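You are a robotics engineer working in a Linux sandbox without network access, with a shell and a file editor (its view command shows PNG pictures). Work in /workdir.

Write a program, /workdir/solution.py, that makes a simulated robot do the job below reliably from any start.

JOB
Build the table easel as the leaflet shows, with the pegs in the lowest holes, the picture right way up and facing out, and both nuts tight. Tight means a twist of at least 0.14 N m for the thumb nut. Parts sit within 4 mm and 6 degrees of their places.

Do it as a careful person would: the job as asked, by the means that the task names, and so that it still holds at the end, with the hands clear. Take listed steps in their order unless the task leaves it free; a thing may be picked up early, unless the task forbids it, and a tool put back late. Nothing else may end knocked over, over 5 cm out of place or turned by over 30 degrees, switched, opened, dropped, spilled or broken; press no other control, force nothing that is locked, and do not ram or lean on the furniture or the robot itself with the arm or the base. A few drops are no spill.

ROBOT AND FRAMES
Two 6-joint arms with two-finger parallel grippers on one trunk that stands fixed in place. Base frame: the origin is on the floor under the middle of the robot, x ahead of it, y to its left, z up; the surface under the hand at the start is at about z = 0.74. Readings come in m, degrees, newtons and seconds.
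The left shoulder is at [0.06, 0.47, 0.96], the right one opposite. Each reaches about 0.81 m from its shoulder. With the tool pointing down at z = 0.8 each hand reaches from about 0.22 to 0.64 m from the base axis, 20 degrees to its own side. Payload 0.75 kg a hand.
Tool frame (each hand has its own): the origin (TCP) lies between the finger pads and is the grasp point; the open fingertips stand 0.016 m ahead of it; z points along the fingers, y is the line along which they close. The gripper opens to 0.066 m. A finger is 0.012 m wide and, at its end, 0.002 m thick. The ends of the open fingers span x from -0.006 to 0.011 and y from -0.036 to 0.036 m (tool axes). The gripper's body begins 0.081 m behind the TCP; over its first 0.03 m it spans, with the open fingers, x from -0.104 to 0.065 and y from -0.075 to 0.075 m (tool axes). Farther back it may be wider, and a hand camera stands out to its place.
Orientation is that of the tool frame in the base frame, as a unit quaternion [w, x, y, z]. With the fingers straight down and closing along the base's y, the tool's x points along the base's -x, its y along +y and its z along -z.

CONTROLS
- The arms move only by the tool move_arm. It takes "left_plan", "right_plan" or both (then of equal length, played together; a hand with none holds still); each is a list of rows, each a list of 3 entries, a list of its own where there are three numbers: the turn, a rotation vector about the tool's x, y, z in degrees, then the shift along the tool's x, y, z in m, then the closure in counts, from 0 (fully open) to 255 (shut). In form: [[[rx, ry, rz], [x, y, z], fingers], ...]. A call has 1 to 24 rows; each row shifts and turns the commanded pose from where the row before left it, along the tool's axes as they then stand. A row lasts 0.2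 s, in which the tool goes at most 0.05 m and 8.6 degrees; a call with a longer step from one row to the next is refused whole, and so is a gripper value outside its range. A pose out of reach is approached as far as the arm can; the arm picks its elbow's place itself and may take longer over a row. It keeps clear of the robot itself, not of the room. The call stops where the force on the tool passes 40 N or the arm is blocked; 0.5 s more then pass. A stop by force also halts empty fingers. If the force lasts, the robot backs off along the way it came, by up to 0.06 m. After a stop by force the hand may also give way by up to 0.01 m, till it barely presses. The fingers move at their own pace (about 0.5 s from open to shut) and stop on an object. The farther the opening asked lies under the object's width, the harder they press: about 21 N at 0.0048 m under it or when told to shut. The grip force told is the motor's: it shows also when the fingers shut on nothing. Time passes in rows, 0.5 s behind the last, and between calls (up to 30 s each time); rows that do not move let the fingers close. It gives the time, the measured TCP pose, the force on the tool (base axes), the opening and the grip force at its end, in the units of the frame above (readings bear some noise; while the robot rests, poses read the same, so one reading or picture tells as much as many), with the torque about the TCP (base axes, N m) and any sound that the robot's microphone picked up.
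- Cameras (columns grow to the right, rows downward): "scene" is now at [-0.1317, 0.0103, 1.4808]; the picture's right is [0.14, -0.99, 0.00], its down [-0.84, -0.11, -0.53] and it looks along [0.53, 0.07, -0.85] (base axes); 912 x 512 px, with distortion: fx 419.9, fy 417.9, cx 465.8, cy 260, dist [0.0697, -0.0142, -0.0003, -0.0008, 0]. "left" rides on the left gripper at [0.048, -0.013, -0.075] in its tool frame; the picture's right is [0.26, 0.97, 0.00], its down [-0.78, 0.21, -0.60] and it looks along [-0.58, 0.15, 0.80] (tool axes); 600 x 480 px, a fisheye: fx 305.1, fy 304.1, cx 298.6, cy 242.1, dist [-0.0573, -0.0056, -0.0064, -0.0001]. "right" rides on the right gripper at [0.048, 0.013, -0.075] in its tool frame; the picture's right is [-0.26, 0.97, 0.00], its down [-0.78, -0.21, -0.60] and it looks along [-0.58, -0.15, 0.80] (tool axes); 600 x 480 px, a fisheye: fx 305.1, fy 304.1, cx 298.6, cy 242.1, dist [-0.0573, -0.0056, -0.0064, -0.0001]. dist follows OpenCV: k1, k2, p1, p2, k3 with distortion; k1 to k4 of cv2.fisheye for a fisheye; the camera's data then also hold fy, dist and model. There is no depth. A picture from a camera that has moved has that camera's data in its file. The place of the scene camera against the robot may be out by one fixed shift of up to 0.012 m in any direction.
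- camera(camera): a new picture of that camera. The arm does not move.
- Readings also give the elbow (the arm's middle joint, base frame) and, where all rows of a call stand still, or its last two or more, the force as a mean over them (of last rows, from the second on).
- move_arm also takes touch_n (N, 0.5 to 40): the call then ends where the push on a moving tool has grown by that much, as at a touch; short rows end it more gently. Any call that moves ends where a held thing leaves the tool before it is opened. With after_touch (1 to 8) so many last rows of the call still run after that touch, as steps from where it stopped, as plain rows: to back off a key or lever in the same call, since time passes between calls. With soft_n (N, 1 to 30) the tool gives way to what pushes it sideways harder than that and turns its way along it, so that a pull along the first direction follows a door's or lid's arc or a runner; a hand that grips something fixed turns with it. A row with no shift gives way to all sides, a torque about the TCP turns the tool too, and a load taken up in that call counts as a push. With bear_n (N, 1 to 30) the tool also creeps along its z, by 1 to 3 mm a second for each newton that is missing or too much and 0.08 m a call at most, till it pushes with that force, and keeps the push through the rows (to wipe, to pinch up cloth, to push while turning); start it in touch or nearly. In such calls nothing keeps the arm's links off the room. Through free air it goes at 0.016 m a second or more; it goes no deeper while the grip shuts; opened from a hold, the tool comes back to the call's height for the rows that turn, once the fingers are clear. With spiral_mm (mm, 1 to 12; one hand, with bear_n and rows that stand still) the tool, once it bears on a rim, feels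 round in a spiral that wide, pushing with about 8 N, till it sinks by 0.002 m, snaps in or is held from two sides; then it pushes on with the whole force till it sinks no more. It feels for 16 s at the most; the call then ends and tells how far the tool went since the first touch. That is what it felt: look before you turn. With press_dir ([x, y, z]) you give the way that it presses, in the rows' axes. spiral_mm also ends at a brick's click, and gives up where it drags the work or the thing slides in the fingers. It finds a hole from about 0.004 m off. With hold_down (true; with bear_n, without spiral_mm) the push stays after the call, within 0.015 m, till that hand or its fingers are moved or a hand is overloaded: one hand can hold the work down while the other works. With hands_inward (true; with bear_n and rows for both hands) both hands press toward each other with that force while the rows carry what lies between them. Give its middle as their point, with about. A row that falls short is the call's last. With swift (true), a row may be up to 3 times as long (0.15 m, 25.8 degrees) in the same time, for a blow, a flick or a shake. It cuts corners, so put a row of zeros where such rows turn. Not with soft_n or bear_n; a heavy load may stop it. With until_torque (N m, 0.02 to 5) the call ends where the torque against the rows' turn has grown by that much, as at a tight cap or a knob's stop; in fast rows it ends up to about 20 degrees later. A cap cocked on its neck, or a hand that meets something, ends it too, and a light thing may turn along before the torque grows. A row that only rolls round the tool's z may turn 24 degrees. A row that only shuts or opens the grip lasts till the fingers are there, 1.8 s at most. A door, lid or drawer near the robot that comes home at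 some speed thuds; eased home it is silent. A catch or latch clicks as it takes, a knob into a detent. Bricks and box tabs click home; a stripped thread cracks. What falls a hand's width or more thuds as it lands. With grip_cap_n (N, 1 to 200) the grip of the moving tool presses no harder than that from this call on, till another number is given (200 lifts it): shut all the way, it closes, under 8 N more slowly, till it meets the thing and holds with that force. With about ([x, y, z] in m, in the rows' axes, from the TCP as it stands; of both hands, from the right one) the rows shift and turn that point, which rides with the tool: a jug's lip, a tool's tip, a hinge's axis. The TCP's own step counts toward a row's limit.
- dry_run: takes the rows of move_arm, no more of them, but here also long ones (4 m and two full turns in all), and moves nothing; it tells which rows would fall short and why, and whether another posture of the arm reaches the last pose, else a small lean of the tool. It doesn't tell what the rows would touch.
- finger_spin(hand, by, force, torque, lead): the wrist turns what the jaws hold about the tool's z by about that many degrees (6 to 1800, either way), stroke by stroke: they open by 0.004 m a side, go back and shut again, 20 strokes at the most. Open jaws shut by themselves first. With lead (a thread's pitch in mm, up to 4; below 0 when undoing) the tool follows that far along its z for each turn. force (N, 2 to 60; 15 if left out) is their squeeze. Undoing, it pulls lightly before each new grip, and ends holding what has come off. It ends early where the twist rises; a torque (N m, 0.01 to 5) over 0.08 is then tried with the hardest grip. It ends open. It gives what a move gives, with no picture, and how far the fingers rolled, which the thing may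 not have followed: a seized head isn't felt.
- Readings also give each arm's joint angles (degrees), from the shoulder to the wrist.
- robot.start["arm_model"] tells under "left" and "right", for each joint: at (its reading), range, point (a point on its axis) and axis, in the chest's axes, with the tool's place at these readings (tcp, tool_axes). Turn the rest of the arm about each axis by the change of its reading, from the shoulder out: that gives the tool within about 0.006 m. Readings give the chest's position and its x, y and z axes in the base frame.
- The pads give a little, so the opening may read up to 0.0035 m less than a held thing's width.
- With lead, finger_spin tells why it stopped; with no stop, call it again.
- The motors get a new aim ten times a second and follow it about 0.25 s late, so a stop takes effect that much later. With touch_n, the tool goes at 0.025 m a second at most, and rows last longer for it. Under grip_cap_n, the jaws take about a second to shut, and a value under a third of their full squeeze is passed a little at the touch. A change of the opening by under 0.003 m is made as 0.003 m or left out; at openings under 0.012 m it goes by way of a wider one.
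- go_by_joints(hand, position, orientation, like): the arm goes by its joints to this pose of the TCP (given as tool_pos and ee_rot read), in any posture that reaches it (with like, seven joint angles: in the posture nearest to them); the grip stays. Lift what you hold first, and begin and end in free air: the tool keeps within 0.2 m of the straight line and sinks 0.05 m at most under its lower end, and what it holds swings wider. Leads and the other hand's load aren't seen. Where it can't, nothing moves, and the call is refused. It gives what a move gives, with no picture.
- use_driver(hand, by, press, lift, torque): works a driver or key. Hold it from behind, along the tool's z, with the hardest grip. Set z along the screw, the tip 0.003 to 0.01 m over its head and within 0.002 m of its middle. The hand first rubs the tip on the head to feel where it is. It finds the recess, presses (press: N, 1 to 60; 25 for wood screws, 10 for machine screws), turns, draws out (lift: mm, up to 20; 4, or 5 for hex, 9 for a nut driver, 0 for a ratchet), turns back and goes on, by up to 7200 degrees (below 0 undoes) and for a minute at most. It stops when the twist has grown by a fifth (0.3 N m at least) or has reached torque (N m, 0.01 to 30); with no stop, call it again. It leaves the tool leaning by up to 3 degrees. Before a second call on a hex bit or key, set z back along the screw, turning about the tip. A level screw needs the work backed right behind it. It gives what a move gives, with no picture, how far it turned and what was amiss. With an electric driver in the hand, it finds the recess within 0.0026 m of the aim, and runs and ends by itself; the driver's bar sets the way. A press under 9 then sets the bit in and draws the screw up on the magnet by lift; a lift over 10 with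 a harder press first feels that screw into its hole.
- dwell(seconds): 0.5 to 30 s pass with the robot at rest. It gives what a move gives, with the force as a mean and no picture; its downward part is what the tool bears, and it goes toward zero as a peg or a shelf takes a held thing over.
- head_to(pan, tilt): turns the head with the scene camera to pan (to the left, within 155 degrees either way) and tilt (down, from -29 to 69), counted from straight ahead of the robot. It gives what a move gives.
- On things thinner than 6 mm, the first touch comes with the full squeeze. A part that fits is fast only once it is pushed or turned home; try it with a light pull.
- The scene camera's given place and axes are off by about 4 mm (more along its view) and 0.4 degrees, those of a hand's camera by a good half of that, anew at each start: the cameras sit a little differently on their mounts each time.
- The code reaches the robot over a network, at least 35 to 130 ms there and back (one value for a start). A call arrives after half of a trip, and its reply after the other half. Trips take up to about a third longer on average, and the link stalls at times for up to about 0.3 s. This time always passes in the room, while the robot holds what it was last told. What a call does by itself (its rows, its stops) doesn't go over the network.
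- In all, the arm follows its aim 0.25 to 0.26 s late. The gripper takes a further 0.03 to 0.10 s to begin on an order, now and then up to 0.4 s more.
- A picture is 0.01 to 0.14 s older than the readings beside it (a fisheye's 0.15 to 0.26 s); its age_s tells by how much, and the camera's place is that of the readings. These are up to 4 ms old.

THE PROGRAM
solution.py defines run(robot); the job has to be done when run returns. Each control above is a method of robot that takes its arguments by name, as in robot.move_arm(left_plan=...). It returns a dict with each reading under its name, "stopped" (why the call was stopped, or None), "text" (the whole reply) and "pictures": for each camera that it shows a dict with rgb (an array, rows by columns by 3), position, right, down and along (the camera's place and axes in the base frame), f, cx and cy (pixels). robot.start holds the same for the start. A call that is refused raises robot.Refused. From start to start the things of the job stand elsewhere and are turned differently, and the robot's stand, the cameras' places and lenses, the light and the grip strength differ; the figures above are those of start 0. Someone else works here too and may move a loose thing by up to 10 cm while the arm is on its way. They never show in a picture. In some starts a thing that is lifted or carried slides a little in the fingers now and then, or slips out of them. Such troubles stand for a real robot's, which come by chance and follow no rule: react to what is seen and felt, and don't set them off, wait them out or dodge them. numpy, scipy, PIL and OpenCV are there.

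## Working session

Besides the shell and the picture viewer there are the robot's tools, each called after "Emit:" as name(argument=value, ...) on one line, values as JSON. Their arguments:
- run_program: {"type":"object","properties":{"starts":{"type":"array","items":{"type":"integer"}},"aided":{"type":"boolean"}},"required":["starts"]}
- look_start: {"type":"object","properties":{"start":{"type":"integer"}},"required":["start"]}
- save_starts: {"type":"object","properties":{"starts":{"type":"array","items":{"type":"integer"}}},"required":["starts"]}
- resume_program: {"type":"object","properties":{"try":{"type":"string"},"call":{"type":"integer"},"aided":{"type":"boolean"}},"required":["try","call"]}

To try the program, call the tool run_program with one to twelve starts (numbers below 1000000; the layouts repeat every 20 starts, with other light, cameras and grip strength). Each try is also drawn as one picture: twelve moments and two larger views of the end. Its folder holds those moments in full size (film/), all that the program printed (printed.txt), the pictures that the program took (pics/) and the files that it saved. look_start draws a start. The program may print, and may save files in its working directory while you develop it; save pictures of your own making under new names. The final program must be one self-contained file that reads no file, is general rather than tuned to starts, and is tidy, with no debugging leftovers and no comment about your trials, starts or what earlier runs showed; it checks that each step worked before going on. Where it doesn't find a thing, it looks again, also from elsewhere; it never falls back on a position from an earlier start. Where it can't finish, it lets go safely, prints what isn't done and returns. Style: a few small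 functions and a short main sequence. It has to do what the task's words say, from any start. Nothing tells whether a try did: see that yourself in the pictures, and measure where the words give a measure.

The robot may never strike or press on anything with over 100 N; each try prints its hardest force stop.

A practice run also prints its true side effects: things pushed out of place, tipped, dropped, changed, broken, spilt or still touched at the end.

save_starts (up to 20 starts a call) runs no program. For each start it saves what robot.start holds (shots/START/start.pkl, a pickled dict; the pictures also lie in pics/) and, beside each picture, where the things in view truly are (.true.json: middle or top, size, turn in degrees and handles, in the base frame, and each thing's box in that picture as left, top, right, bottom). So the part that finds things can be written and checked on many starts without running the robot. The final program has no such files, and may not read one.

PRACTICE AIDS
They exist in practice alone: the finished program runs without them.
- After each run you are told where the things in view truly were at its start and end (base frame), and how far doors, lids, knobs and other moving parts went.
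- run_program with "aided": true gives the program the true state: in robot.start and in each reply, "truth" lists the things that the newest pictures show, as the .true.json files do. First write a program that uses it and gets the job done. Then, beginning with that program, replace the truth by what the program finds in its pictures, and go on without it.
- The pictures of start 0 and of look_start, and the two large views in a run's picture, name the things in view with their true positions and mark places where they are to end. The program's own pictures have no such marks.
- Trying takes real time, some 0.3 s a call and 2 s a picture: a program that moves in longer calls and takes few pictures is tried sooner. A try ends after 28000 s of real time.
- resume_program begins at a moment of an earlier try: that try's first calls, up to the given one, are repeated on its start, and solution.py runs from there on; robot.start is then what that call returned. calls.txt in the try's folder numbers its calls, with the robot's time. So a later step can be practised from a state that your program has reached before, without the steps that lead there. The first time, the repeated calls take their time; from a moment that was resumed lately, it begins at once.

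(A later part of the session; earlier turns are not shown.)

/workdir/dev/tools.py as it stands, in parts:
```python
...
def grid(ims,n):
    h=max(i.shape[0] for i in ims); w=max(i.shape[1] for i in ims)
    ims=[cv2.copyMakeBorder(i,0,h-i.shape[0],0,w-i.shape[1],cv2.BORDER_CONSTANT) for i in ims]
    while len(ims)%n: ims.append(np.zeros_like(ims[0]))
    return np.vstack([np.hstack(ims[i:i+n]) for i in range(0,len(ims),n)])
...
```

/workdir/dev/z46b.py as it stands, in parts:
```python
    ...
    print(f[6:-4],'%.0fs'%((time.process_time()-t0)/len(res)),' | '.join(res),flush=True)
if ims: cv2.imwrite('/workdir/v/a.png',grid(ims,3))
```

```bash
cd /workdir/dev; awk -F'[][ ]' '$2>=607 && $2<=790' ../runs/047_start55/log.txt | cut -c1-210; echo; awk -F'[][ ]' '$2>=187 && $2<=325' ../runs/047_start58/log.txt | cut -c1-170 | grep -v "seen\|  fk\|  at "
```

```text
[607 1084s] look ['l', 'r'] base 0.87 easel 0.88 up0 0.87 up1 0.91 ledge 0.87
[607 1084s] final 0.0 [0.53 1.03 0.  ] [ 0.04 -2.5  -0.23] base [ 9.36 25.87  0.08  0.01  0.02  1.19]
[607 1084s] ===== canvas Tue Dec 29 05:12:13 2026 cpu 265 rss 395
[607 1084s] plan canvas 16.5 [('right', array([  0., -76., 111.]), array([ 0. ,  1. , -0.3]), 0)]
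[616 1106s] look ['r'] canvas 0.79
[620 1110s] look ['r'] canvas 0.51
[620 1110s] TROUBLE it is not where it was
[640 1151s] look ['l', 'r'] canvas 0.96
[640 1151s] plan canvas 16.5 [('right', array([  0., -76., 111.]), array([ 0. ,  1. , -0.3]), 0)]
[651 1185s] look ['r'] canvas 0.71
[656 1190s] look ['r'] canvas 0.88
[665 1202s] !! stopped in row 9 (right hand): the held thing left the tool; the commanded pose is now the measured one ['stopped in row 9 (right hand): the held thing left the tool; the commanded pose is now th
[665 1202s] TROUBLE the right arm fell short: stopped in row 9 (right hand): the held thing left the tool; the commanded pose is now the measured one
[684 1241s] look ['l', 'r'] canvas 0.79
[684 1241s] plan canvas 16.7 [('right', array([  0., -77., 110.]), array([ 0. ,  0.9, -0.5]), 0)]
[693 1269s] look ['r'] canvas 0.89
[698 1274s] look ['r'] canvas 0.78
[704 1282s] look ['r'] canvas 0.74
[705 1286s] ===== drop canvas [ 160.59 -322.85  131.13    8.44    3.02  -21.56] 9 of 40
[706 1287s] !! None ['heard: thud']
[709 1290s] truth upright [ 45. -34. 149.] 8 | upright [ 43.  86. 150.] 8 | peg [ 29. -34.  82.] 85 | ledge [ 26.  26. 102.] 5 | canvas [ 285. -332.   13.] 87 | bar [  -8. -265.   14.] 0 | rail [  64. -265.   1
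[709 1290s] TROUBLE it slipped
[721 1309s] look ['r'] 
[725 1316s] look ['r'] 
[725 1316s] meadow [np.float64(-1.07), 0.4, np.float64(1.07), 0.4]
[725 1316s] locate canvas 0.79 [ 226.7  -361.99    8.69  -16.89   86.67   27.71]
[725 1316s] plan canvas 55.4 [('right', array([ 0., 35., 17.]), array([0., 0., 1.]), -46), ('left', array([  0.,  76., 110.]), array([ 0. , -0.9, -0.4]), 0)]
[730 1353s] look ['r'] canvas 0.90
[734 1357s] look ['r'] canvas 0.89
[741 1365s] !! stopped in row 3 (right hand): the held thing left the tool; the commanded pose is now the measured one ['stopped in row 3 (right hand): the held thing left the tool; the commanded pose is now th
[741 1365s] TROUBLE the right arm fell short: stopped in row 3 (right hand): the held thing left the tool; the commanded pose is now the measured one
[753 1386s] look ['r'] 
[760 1408s] look ['r'] 
[760 1408s] meadow [np.float64(-1.25), 0.4, np.float64(1.25), 0.4]
[760 1408s] locate canvas 0.83 [ 283.35 -328.6     0.12   -6.07   90.58    6.05]
[760 1408s] TROUBLE no grasp serves
[776 1468s] look ['l', 'r'] canvas 0.96
[776 1468s] TROUBLE no grasp serves
[790 1493s] look ['l', 'r'] canvas 0.97
[790 1493s] TROUBLE no grasp serves

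[187 390s] look ['l', 'r'] base 0.86 pot 0.91
[187 390s] final 0.6 [-0.17  0.18  0.  ] [-0.36 -1.06 -1.55] base [ 3.77 25.62  0.08 -0.01  0.05  0.03]
[187 390s] ===== up0 Tue Dec 29 04:55:09 2026 cpu 89 rss 427
[187 390s] plan up0 25.2 [('left', array([-4.,  0., 98.]), array([-0.9,  0. , -0.5]), 0), ('right', array([  4.,   0., 132.]), array([ 0.9,  0. , -0.5]), 0)]
[196 414s] look ['l'] up0 0.91
[201 420s] look ['l'] up0 0.95
[208 428s] look ['l'] up0 0.95
[209 432s] ===== drop up0 [ 98.18 135.49 119.25 -10.46 -84.52  12.28] 8 of 50
[213 435s] truth upright [-37. 157.  22.] 90 | peg [ 38. 350.  30.] 94 | upright [-11. 222.  22.] 90 | peg [ 39. 294.  30.] 94 | ledge [ -92. -259.   14.] 0 | canvas [ 12
[213 435s] TROUBLE it slipped
[224 454s] look ['l'] 
[228 462s] look ['l'] 
[228 462s] locate up0 0.78 [ 97.42 148.93  20.21  -1.05 -90.15   0.2 ]
[228 462s] plan up0 130.9 [('left', array([ -5.,   0., 100.]), array([-1.,  0.,  0.]), -23), ('right', array([  5.,   0., 134.]), array([ 1. ,  0. , -0.3]), 0)]
[234 500s] look ['l'] up0 0.78
[239 506s] look ['l'] up0 0.87
[248 516s] look ['l'] up0 0.84
[259 535s] look ['r', 'l'] up0 0.73
[264 541s] look ['r', 'l'] up0 0.78
[277 553s] look ['r', 'l'] up0 0.81
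[291 590s] look ['l', 'r'] base 0.89 pot 0.90 up0 0.86
[299 597s] look ['l', 'r'] base 0.90 pot 0.90 up0 0.84
[305 602s] look ['l', 'r'] base 0.87 pot 0.92 up0 0.82
[309 605s] look ['l', 'r'] base 0.88 pot 0.91 up0 0.85
[313 609s] look ['l', 'r'] base 0.88 pot 0.90 up0 0.84
[317 612s] look ['l', 'r'] base 0.90 pot 0.90 up0 0.84
[322 618s] look ['l', 'r'] base 0.93 pot 0.88 up0 0.82
[322 618s] final -0.1 [-0.12  0.39 -0.  ] [0.09 0.73 0.4 ] base [ 4.17 23.5   0.05 -0.03  0.08 -0.09]
[322 618s] ===== up1 Tue Dec 29 05:00:34 2026 cpu 142 rss 427
[322 618s] plan up1 10.2 [('left', array([ -5.,   0., 134.]), array([-1. ,  0. , -0.3]), 0)]
```

```bash
cd /workdir/dev; awk -F'[][ ]' '$2>=1165 && $2<=1420' ../runs/047_start51/log.txt | cut -c1-190 | grep -v "look\|  fk\|  at "; grep -l "held thing left" ../runs/*/printed.txt; grep -c "" /dev/null; for f in $(grep -l "held thing left" ../runs/*/log.txt); do echo $f $(grep -B400 "held thing left" $f | grep "plan\|held thing left" | grep -B1 "held thing left" | grep plan | awk '{print $4}' | tr '\n' ' '); done
```

```text
[1167 1882s] ===== drop clamp [ 154.33 -244.34  217.67  -10.35  -16.78  -11.61] 11 of 34
[1168 1882s] !! None ['heard: thud']
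[1171 1885s] truth upright [ 55. -36. 148.] 8 | upright [ 50.  84. 148.] 8 | peg [ 39. -36.  80.] 85 | ledge [ 35.  23. 100.] 5 | canvas [ 36.  24. 168.] 11 | bar [ 216. -254.   21.] 166 | r
[1171 1885s] TROUBLE it slipped
[1188 1913s] locate clamp 0.5 [ 251.79 -248.32   -8.3    -4.16   17.57    5.33]
[1193 1942s] locate clamp 0.47 [ 239.24 -171.23   15.84  126.15 -122.8    11.01]
[1199 1982s] locate clamp 0.77 [ 206.24 -252.71   12.18    4.47   19.67 -156.61]
[1199 1982s] plan clamp 39.7 [('right', array([ -8., -74.,   4.]), array([ 0. ,  0.3, -1. ]), 15), ('left', array([-8., 42.,  6.]), array([ 0. , -1. , -0.3]), 0)]
[1261 2119s]    seen 74.7 [-1.05  1.01] [ 1.17  0.4  -0.06] base [19.23 24.45  1.83]
[1267 2125s]    seen 58.4 [-0.12  0.97] [ 0.35  0.12 -0.75] base [19.18 24.33  1.83]
[1275 2132s]    seen 44.4 [-1.15  0.89] [ 0.72  0.81 -0.73] base [19.53 24.2   1.81]
[1279 2137s]    seen 33.3 [0.2  1.32] [0.46 0.35 0.  ] base [19.34 24.    1.87]
[1283 2142s]    seen 16.2 [-1.28  0.78] [ 0.27 -1.34  0.01] base [19.49 24.11  1.89]
[1287 2148s]    seen 15.7 [-1.08  0.87] [-0.07 -1.54  0.07] base [19.14 24.08  1.83]
[1291 2155s]    seen 15.0 [-1.33  0.67] [-0.25 -0.79 -0.08] base [19.43 24.47  1.96]
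[1295 2160s]    seen 14.6 [-1.28  0.75] [-0.63 -0.33 -0.  ] base [19.43 24.49  2.13]
[1299 2164s]    seen 14.4 [-1.34  0.77] [-0.93 -0.19 -0.03] base [19.39 24.46  2.03]
[1303 2168s]    seen 14.0 [-1.36  0.88] [-0.83  0.04 -0.05] base [19.51 24.51  2.  ]
[1307 2173s]    seen 14.0 [-1.39  0.78] [-0.88  0.21 -0.06] base [19.91 24.11  1.94]
[1307 2173s] in mount: it binds h 14.0
[1308 2180s] TROUBLE it binds
[1323 2206s]   swung -90 0.29
[1323 2206s]   swung -60 0.2
[1323 2206s]   swung -30 0.22
[1323 2206s]   swung 0 0.61
[1323 2206s]   swung 30 0.19
[1323 2206s]   swung 60 0.24
[1323 2206s]   swung 90 0.16
[1365 2298s] locate clamp 0.52 [ -9.48 -18.22  62.5   12.31 -84.22   0.48]
[1369 2323s] locate clamp 0.4 [-169.91  131.06  -18.1    -0.29   -4.94    0.22]
[1374 2357s] locate clamp 0.38 [-13.22  -8.28  63.62  20.37 -87.5   16.86]
[1379 2388s] locate clamp 0.41 [-232.75  -14.28   28.91  -50.14  -82.2   -52.58]
[1383 2418s] locate clamp 0.38 [-177.23   39.18   -8.23 -178.67    0.03  -21.75]
[1383 2418s] TROUBLE it is not to be found
[1399 2474s] locate clamp 0.41 [-238.56   98.97   -5.62   -9.94    0.54  179.68]
[1404 2503s] locate clamp 0.36 [-210.31  214.84   18.42    0.16  -87.1    -0.16]
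[1410 2537s] locate clamp 0.36 [-200.22  151.37   23.9   123.78    1.36  129.21]
[1415 2569s] locate clamp 0.47 [-216.71  138.41    4.55 -175.78    0.7    28.28]
[1419 2595s] locate clamp 0.35 [-179.96   58.07   -2.17  -36.67   -2.76  175.19]
[1419 2595s] TROUBLE it is not to be found
../runs/026_start0/printed.txt
../runs/026_start2/printed.txt
../runs/026_start7/printed.txt
../runs/030_start11/printed.txt
../runs/030_start19/printed.txt
../runs/030_start4/printed.txt
../runs/031_start22/printed.txt
../runs/031_start25/printed.txt
../runs/031_start28/printed.txt
../runs/031_start34/printed.txt
../runs/032_start26/printed.txt
../runs/032_start30/printed.txt
../runs/032_start38/printed.txt
../runs/033_start61/printed.txt
../runs/033_start88/printed.txt
../runs/035_start30/printed.txt
../runs/039_start52/printed.txt
../runs/047_start55/printed.txt
0
../runs/026_start0/log.txt nut1
../runs/026_start2/log.txt nut0
../runs/026_start7/log.txt ledge
../runs/030_start11/log.txt ledge
../runs/030_start19/log.txt nut0
../runs/030_start4/log.txt up0
../runs/031_start22/log.txt up1
../runs/031_start25/log.txt nut0
../runs/031_start28/log.txt ledge
../runs/031_start34/log.txt clamp
../runs/032_start26/log.txt nut1
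../runs/032_start30/log.txt nut0
../runs/032_start38/log.txt up1 nut1
../runs/035_start30/log.txt canvas
../runs/039_start52/log.txt canvas canvas canvas canvas canvas
../runs/047_start55/log.txt canvas canvas
```

```bash
cd /workdir/dev; cat > lm.py <<'E'
# lm.py SCALE run:call ... -> nearest look pictures
import cv2,sys,glob,numpy as np
from tools import grid
s=float(sys.argv[1]); ims=[]
for a in sys.argv[2:]:
    run,k=a.split(':'); f=min(glob.glob('/workdir/runs/%s/look_*.jpg'%run.replace('_','_start')),key=lambda f:abs(int(f[-8:-4])-int(k))); im=cv2.imread(f)
    for j in range(im.shape[1]//900):
        i=cv2.resize(im[:,j*900:j*900+900],None,fx=s,fy=s,interpolation=cv2.INTER_AREA); cv2.putText(i,run+f[-9:-4],(4,20),0,.6,(0,255,0),2); ims.append(i)
cv2.imwrite('/workdir/v/a.png',grid(ims,max(1,int(1850/ims[0].shape[1]))))
E
awk -F'[][ ]' '$2>=752 && $2<=1020' ../runs/047_start46/log.txt | cut -c1-190 | grep "plan\|TROUB\|locate"; python lm.py 0.5 047_55:725 047_55:734 047_55:760 047_55:776 047_53:716 047_53:722 047_53:750 047_56:135 047_56:150 047_58:228 047_58:239
```

```text
[757 1225s] TROUBLE it slipped
[774 1258s] locate canvas 0.76 [ 180.69 -279.32   12.73   10.35   89.66    6.83]
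[774 1258s] plan canvas 58.8 [('right', array([ 0., 33., 17.]), array([ 0. , -0.4,  0.9]), -46), ('left', array([  0.,  77., 110.]), array([ 0. , -0.9, -0.5]), 0)]
[788 1305s] TROUBLE the fingers missed it
[805 1333s] plan canvas 59.8 [('right', array([ 0., 33., 17.]), array([ 0. , -0.4,  0.9]), -46), ('left', array([  0.,  77., 110.]), array([ 0. , -0.9, -0.5]), 0)]
[821 1354s] TROUBLE the fingers missed it
[837 1381s] plan canvas 60.5 [('right', array([ 0., -2., 17.]), array([ 0. , -0.4,  0.9]), -46), ('left', array([  0.,  76., 111.]), array([ 0. , -1. , -0.3]), 0)]
[854 1411s] TROUBLE the fingers missed it
[870 1437s] plan canvas 63.1 [('right', array([ 0., 68., 17.]), array([ 0. , -0.4,  0.9]), -30), ('left', array([  0.,  76., 111.]), array([ 0. , -1. , -0.3]), 0)]
[876 1451s] TROUBLE it is not where it was
[890 1476s] TROUBLE no grasp serves
[904 1501s] plan canvas 62.0 [('right', array([ 0.,  0., 17.]), array([0., 0., 1.]), -46), ('left', array([  0.,  76., 110.]), array([ 0. , -0.9, -0.4]), 0)]
[921 1529s] TROUBLE the fingers missed it
[937 1556s] plan canvas 67.0 [('right', array([ 0.,  0., 17.]), array([0., 0., 1.]), -46), ('left', array([  0.,  76., 110.]), array([ 0. , -0.9, -0.4]), 0)]
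[955 1586s] TROUBLE the fingers missed it
[971 1613s] plan canvas 235.8 [('right', array([  0., -70.,  17.]), array([0., 0., 1.]), -38), ('left', array([  0.,  76., 110.]), array([ 0. , -0.9, -0.4]), 0)]
```

View /workdir/v/a.png

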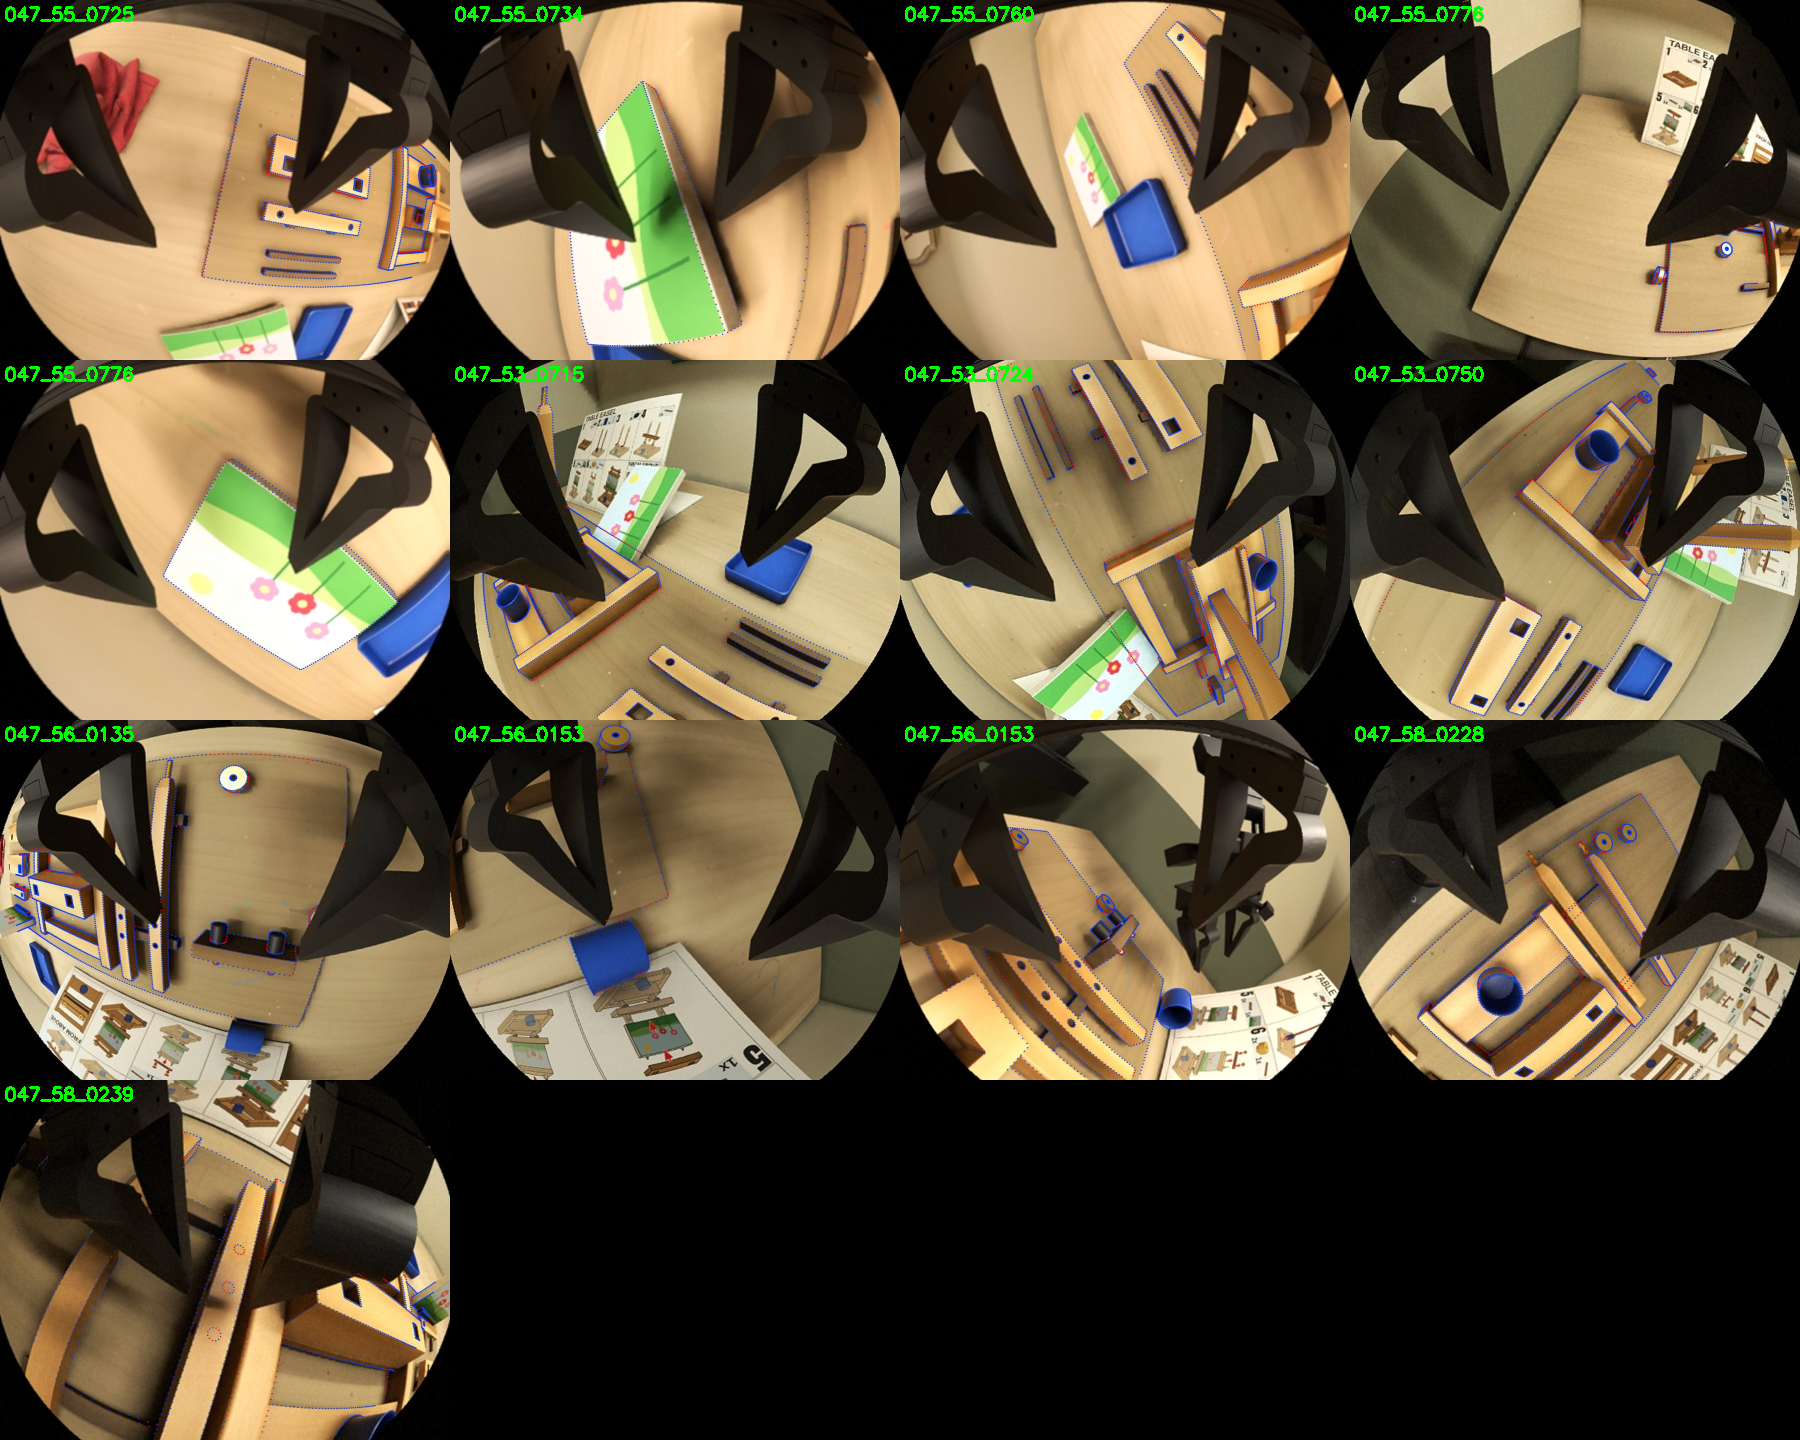

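```bash
cd /workdir; wc -l src/*; cat src/f_find.py
```

```text
   105 src/a_geo.py
    96 src/b_shapes.py
   275 src/c_see.py
   261 src/d_move.py
   111 src/e_world.py
   193 src/f_find.py
   170 src/g_plan.py
   189 src/h_hand.py
   220 src/i_fit.py
   192 src/j_nut.py
   156 src/k_main.py
  1968 total


# ---------------------------------------------------------------- finding things

FLAT = np.zeros(3)
RESTS = {LEDGE: (FLAT, Y * 169, -Y * 90), CLAMP: (Y * 7, Y * 180, -Y * 90), RAIL: (FLAT, Y * 90), CANVAS: (FLAT, Y * 90),
         POT: (FLAT, Y * 87), PEG: (Y * 78.4, X * 180, Y * 105), NUT: (FLAT, X * 180, Y * 90),
         UPRIGHT: (Y * 90, np.full(3, 69.28))}


def relief(cell):
    """A map of the heights on which a thing may lie, in squares of 2 mm round the board's middle.
    A loose part may have been pushed aside, so it counts only now and then."""
    heights = np.full((1000, 1000), -9, np.float32)
    bodies = [body for body in cell.scene if body not in cell.loose or rng.random() < 0.5]
    pieces = [at(inv(cell.board.T) @ body.T, piece) for body in bodies for piece in body.shape.pieces]
    for piece in sorted(pieces, key=lambda piece: piece[:, 2].max()):
        if piece[:, 2].max() < 60 and piece[:, 2].min() < 15:
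            cv2.fillConvexPoly(heights, cv2.convexHull(np.int32(piece[:, 1::-1] / 2 + 500.5)), piece[:, 2].max())
    return heights


def resting(heights, points, yaw, spots):
    """The poses in which these points, turned by yaw, lie on the relief with their origin lowest over each spot."""
    u, v = np.int32((at(turn(Z * yaw), points)[:, :2] + spots[:, None]) / 2 + 500.5).clip(0, 999).transpose(2, 0, 1)
    needs, slopes, each = np.float32(heights[u, v] - points[:, 2]), np.zeros((len(spots), 2), np.float32), np.arange(len(spots))
    for step in 0.16 / 2 ** np.arange(5):
        options = slopes[:, None] + np.float32(list(product((0, step, -step), repeat=2)))
        levels = (needs[:, None] - options @ np.float32(points[:, :2].T)).max(2)
        best = each, (levels + 8 * norm(options, axis=2)).argmin(1)
        slopes = options[best]
    poses = np.tile(np.eye(4), (len(spots), 1, 1))
    poses[:, :3, :3] = turn(Z * yaw)[:3, :3] @ Rotation.from_rotvec(np.arctan(slopes) @ [-Y, X]).as_matrix()
    poses[:, :3, 3] = np.c_[spots, levels[best]]
    return poses


def blackness(views, shape, poses):
    """How much of a peg's head looks black at these poses while its shaft does not. Other parts have no such mark."""
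    if not shape.black:
        return 0
    points = poses[..., None, :3, 3] + poses[..., None, :3, 2] * np.c_[[4, 9, 14, -9, -14, -19]]
    pixels = [view.project(points).clip(0, view.size - 1).astype(int) for view in views]
    return np.mean([view.ink[p[..., 1], p[..., 0]] for view, p in zip(views, pixels)], 0) @ np.repeat((1, -1), 3) / 3


def guesses(cell, shape, views, centre, reach):
    """Resting poses round the centre (in the board's frame), the likeliest first."""
    board, heights, found, length = cell.board.T, relief(cell), [], np.ptp(shape.corners, axis=0).max()
    steps = np.arange(-reach, reach + 1, 5 if length < 100 else 6)
    spots = rng.normal(list(product(steps, steps)), length / 100) + centre[:2]
    spots = spots[[all((solid @ (x, y, 30, 1)).max() > 0 for solid in SURROUNDINGS.solids) for x, y in spots]]
    maps = [(view.ridges[2] + view.ridges[3.5] * 0.4 * (length > 100)) * view.novelty(cell.scene) for view in views]
    for spin, lift in product(RESTS[shape], (0, 15) if shape is CANVAS else [0]):
        rest, round_ = turn(spin) @ pose(-shape.middle), shape in (POT, NUT, PEG) and not spin[1]
        points = at(rest, shape.probes)
        lowest = points[rng.permutation(np.flatnonzero(points[:, 2] < 0))[:130]]
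        for yaw in [0] if round_ else np.arange(0, 360, min(20, 650 / length)):
            poses = resting(heights.clip(lift - 9), lowest, yaw, spots) @ rest
            score = 60 * blackness(views, shape, board @ poses)
            for view, ridges in zip(views, maps):
                k = np.flatnonzero(shape.outline(at(inv(board @ pose((*centre[:2], 0), Z * yaw) @ rest), view.T[:3, 3])))
                k = k[np.linspace(0, len(k) - 1, 40).astype(int)]
                pixels, ahead = (view.project(np.c_[p, np.ones(40)] @ (board @ poses)[:, :3].transpose(0, 2, 1))
                                 for p in (shape.points[k], shape.points[k] + shape.along[k]))
                score += view.edge_strength(pixels, (ahead - pixels)[..., ::-1] * (1, -1), ridges).mean(1)
            found += [(score[k], poses[k]) for k in np.argsort(-score)[:40 if round_ else 3]]
    return [T for _, T in sorted(found, key=lambda f: -f[0])]


def meadow(cell, views, T):
    """How much greener than its top the bottom of a canvas's front looks at this pose; a little if it does not show."""
    others, tints = [(body.shape, body.T) for body in cell.scene], []
    for heights in ((18, 26, 34), (93, 101, 109)):
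        points = at(T, box([-7.7], range(-75, 76, 10), heights))
        colours = [view.picture["rgb"][int(v), int(u)] for view in views if unit(points[24] - view.T[:3, 3]) @ T[:3, 0] > 0.3
                   for u, v in view.project(points[view.shows(points, others)])]
        if len(colours) < 20:
            return 0.4
        tints.append(np.log(np.median(colours, 0) + 1) @ (-1, 2, -1))
    return tints[0] - tints[1]


def orient_canvas(cell, views):
    """Tells the canvas's front and bottom by the meadow in its picture."""
    canvas = cell.canvas
    flips = [canvas.T @ flip for flip in (pose(), turn(Z * 180), pose(Z * 127, X * 180), pose(Z * 127, Y * 180))]
    log('meadow',[round(meadow(cell,views,T),2) for T in flips])
    T = max(flips, key=lambda T: meadow(cell, views, T) + 0.01 * (T[1, 1] + T[2, 2]))
    canvas.lay(cell.board, inv(cell.board.T) @ T, SNUG)


def candidates(cell, shape, views, centre, reach):
    """The best dozen of guesses that differ from each other and from the known things."""
    chosen, middles = [], np.array([at(inv(cell.board.T) @ body.T, body.shape.middle) for body in cell.scene[1:]])
    marks, weights = ([FLAT, Z * SHOULDER], (1.5, 1.5, 0)) if shape is UPRIGHT else (shape.corners, 1)
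    for T in guesses(cell, shape, views, centre, reach):
        alike = any(norm((at(inv(old) @ T, marks) - marks) * weights, axis=1).max() < 12 for old in chosen)
        taken = norm(middles - at(T, shape.middle), axis=1).min() < 18
        if not alike and not taken:
            chosen.append(T)
        if len(chosen) == 12:
            break
    return chosen


def locate(cell, part, views, centre, reach):
    """Tries to make out a part round the centre, as it would rest or else tilted, and puts it in the scene.
    An upright's long edges match however it is turned or shifted, so all its ways are compared."""
    shape, board = part.shape, Obstacles([(BOARD, cell.board.T)])
    tilt = 14 if shape in (POT, NUT, PEG) else 7 if shape is CANVAS else 3

    def match(T, sigma, doubt=0, along=0):
        part.lay(cell.board, T, sigma)
        part.loosen((0, 0, along, 0, 0, along / 3))
        share, count = fit(views, [part], cell.scene + [part])[part]
        score = share * count / (count + 25) - doubt + 0.1 * min(0, board.gap([(shape, part.T)]) + 2)
        score += 0.3 * blackness(views, shape, part.T)
        return score, inv(cell.board.T) @ part.T, np.minimum(sigma, (1.5,) * 3 + (3, 3, 1))

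    matches = [match(T, *how) for T in candidates(cell, shape, views, centre, reach)
               for how in (((4, 4, 0.5, 0.5, 0.5, 3), 0), ((4, 4, 4, tilt, tilt, 3), 0.06))]
    score, T, sigma = max(matches, key=lambda m: m[0], default=(0, None, None))
    if shape is UPRIGHT and matches:
        flips = pose(), pose(Z * SHOULDER, X * 180)
        ways = [T @ flip @ pose(Z * shift, Z * roll) for flip, shift, roll in product(flips, (-25, 0, 25), (0, 90))]
        score, T, sigma = max((match(way, (1, 1, 1, 0.5, 0.5, 0.5), along=10) for way in ways), key=lambda m: m[0])
    if score > (0.7 if shape in (UPRIGHT, PEG) else 0.66):
        part.lay(cell.board, T, sigma)
        fit(views, [part], cell.scene + [part])
        cell.scene.append(part)
        if part is cell.canvas:
            orient_canvas(cell, views)
    log('locate',names(cell)[part],round(score,2),six(inv(cell.board.T)@part.T))
    return part in cell.scene


def seek(cell, part, centre, reach):
    """Looks for a part round the centre from ever new sides."""
    if part in cell.scene:
        cell.scene.remove(part)
    point, views, last = at(cell.board.T, (*centre[:2], 0)), [], inv(cell.board.T) @ part.T
    arm = min((a for a in cell.arms if not a.held), key=lambda a: norm(a.mount[:3, 3] - point))
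    spots = point + rng.uniform(-reach, reach, (300, 3)) * (1, 1, 0) + Z * 8
    worth, others = np.exp(-(norm(spots - point, axis=1) / reach) ** 2), [(b.shape, b.T) for b in cell.scene]
    cell.park(cell.other(arm))
    arm.grip(OPEN)
    for _ in range(6):
        choice = cell.viewpoints(arm, rng.choice(spots, p=worth / worth.sum()), (190, 330), cell.obstacles(arm), 29, 25)
        ranked = sorted(choice, key=lambda c: -worth @ c[1].shows(spots, others) * (c[1].T[2, 3] > 900)
                        * min([norm(c[1].T[:3, 3] - view.T[:3, 3]) for view in views] + [120]))
        arm.visit([q for q, _ in ranked])
        cell.look([arm])
        views += cell.views
        worth = worth * np.where(views[-1].shows(spots, others), 0.5, 1)
        if len(views) > 1 and locate(cell, part, views[-3:], centre, reach):
            return
    part.put(cell.board, last, 0)
    raise Trouble("it is not to be found")


def calibrate(cell, arm):
    """Looks at the board from six unlike postures, which shows the arm's true geometry."""
    been, views, doubts = [], [], [(link, np.r_[FLAT, axis * 0.12]) for link, (_, axis) in zip(arm.links[1:], LINKS)]
    for y, distances in zip((130, 200, 60, 300, 20, 260), [(330, 380)] * 2 + [(220, 320)] * 4):
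        choice = cell.viewpoints(arm, at(cell.board.T, Y * y * arm.side), distances, cell.obstacles(arm), 29, 25)
        ranked = sorted(choice, key=lambda c: -min([norm(c[0] - old) for old in been] + [60]) * (c[1].T[2, 2] < -0.4)
                        * sum(map(len, c[1].edges(cell.scene, cell.scene).values())) ** 0.5)
        arm.visit([q for q, _ in ranked])
        been.append(arm.q)
        cell.look([arm], (arm.jaws[:2], []), (cell.scene, doubts))
        views += cell.views
    return views


def survey(cell):
    """Calibrates the arms and finds the parts that have no fixed place on the board."""
    fit([cell.view()], cell.scene, cell.scene)
    for arm in cell.arms:
        arm.anchor()
        cell.park(arm)
    loose = {cell.left: [(cell.pot, 150)] + [(nut, 130) for nut in cell.nuts], cell.right: [(cell.ledge, 70), (cell.rail, 70)]}
    for arm, parts in loose.items():
        views = calibrate(cell, arm)
        for part, reach in parts:
            centre = part.nominal[:3, 3]
            views.sort(key=lambda view: -unit(at(inv(view.T) @ cell.board.T, centre))[2])
            if not locate(cell, part, views[:4], centre, reach):
                with suppress(Trouble):
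                    seek(cell, part, centre, reach)
        cell.park(arm)
    orient_canvas(cell, views)
    cell.homes = {part: inv(cell.board.T) @ part.T for part in cell.scene}
```

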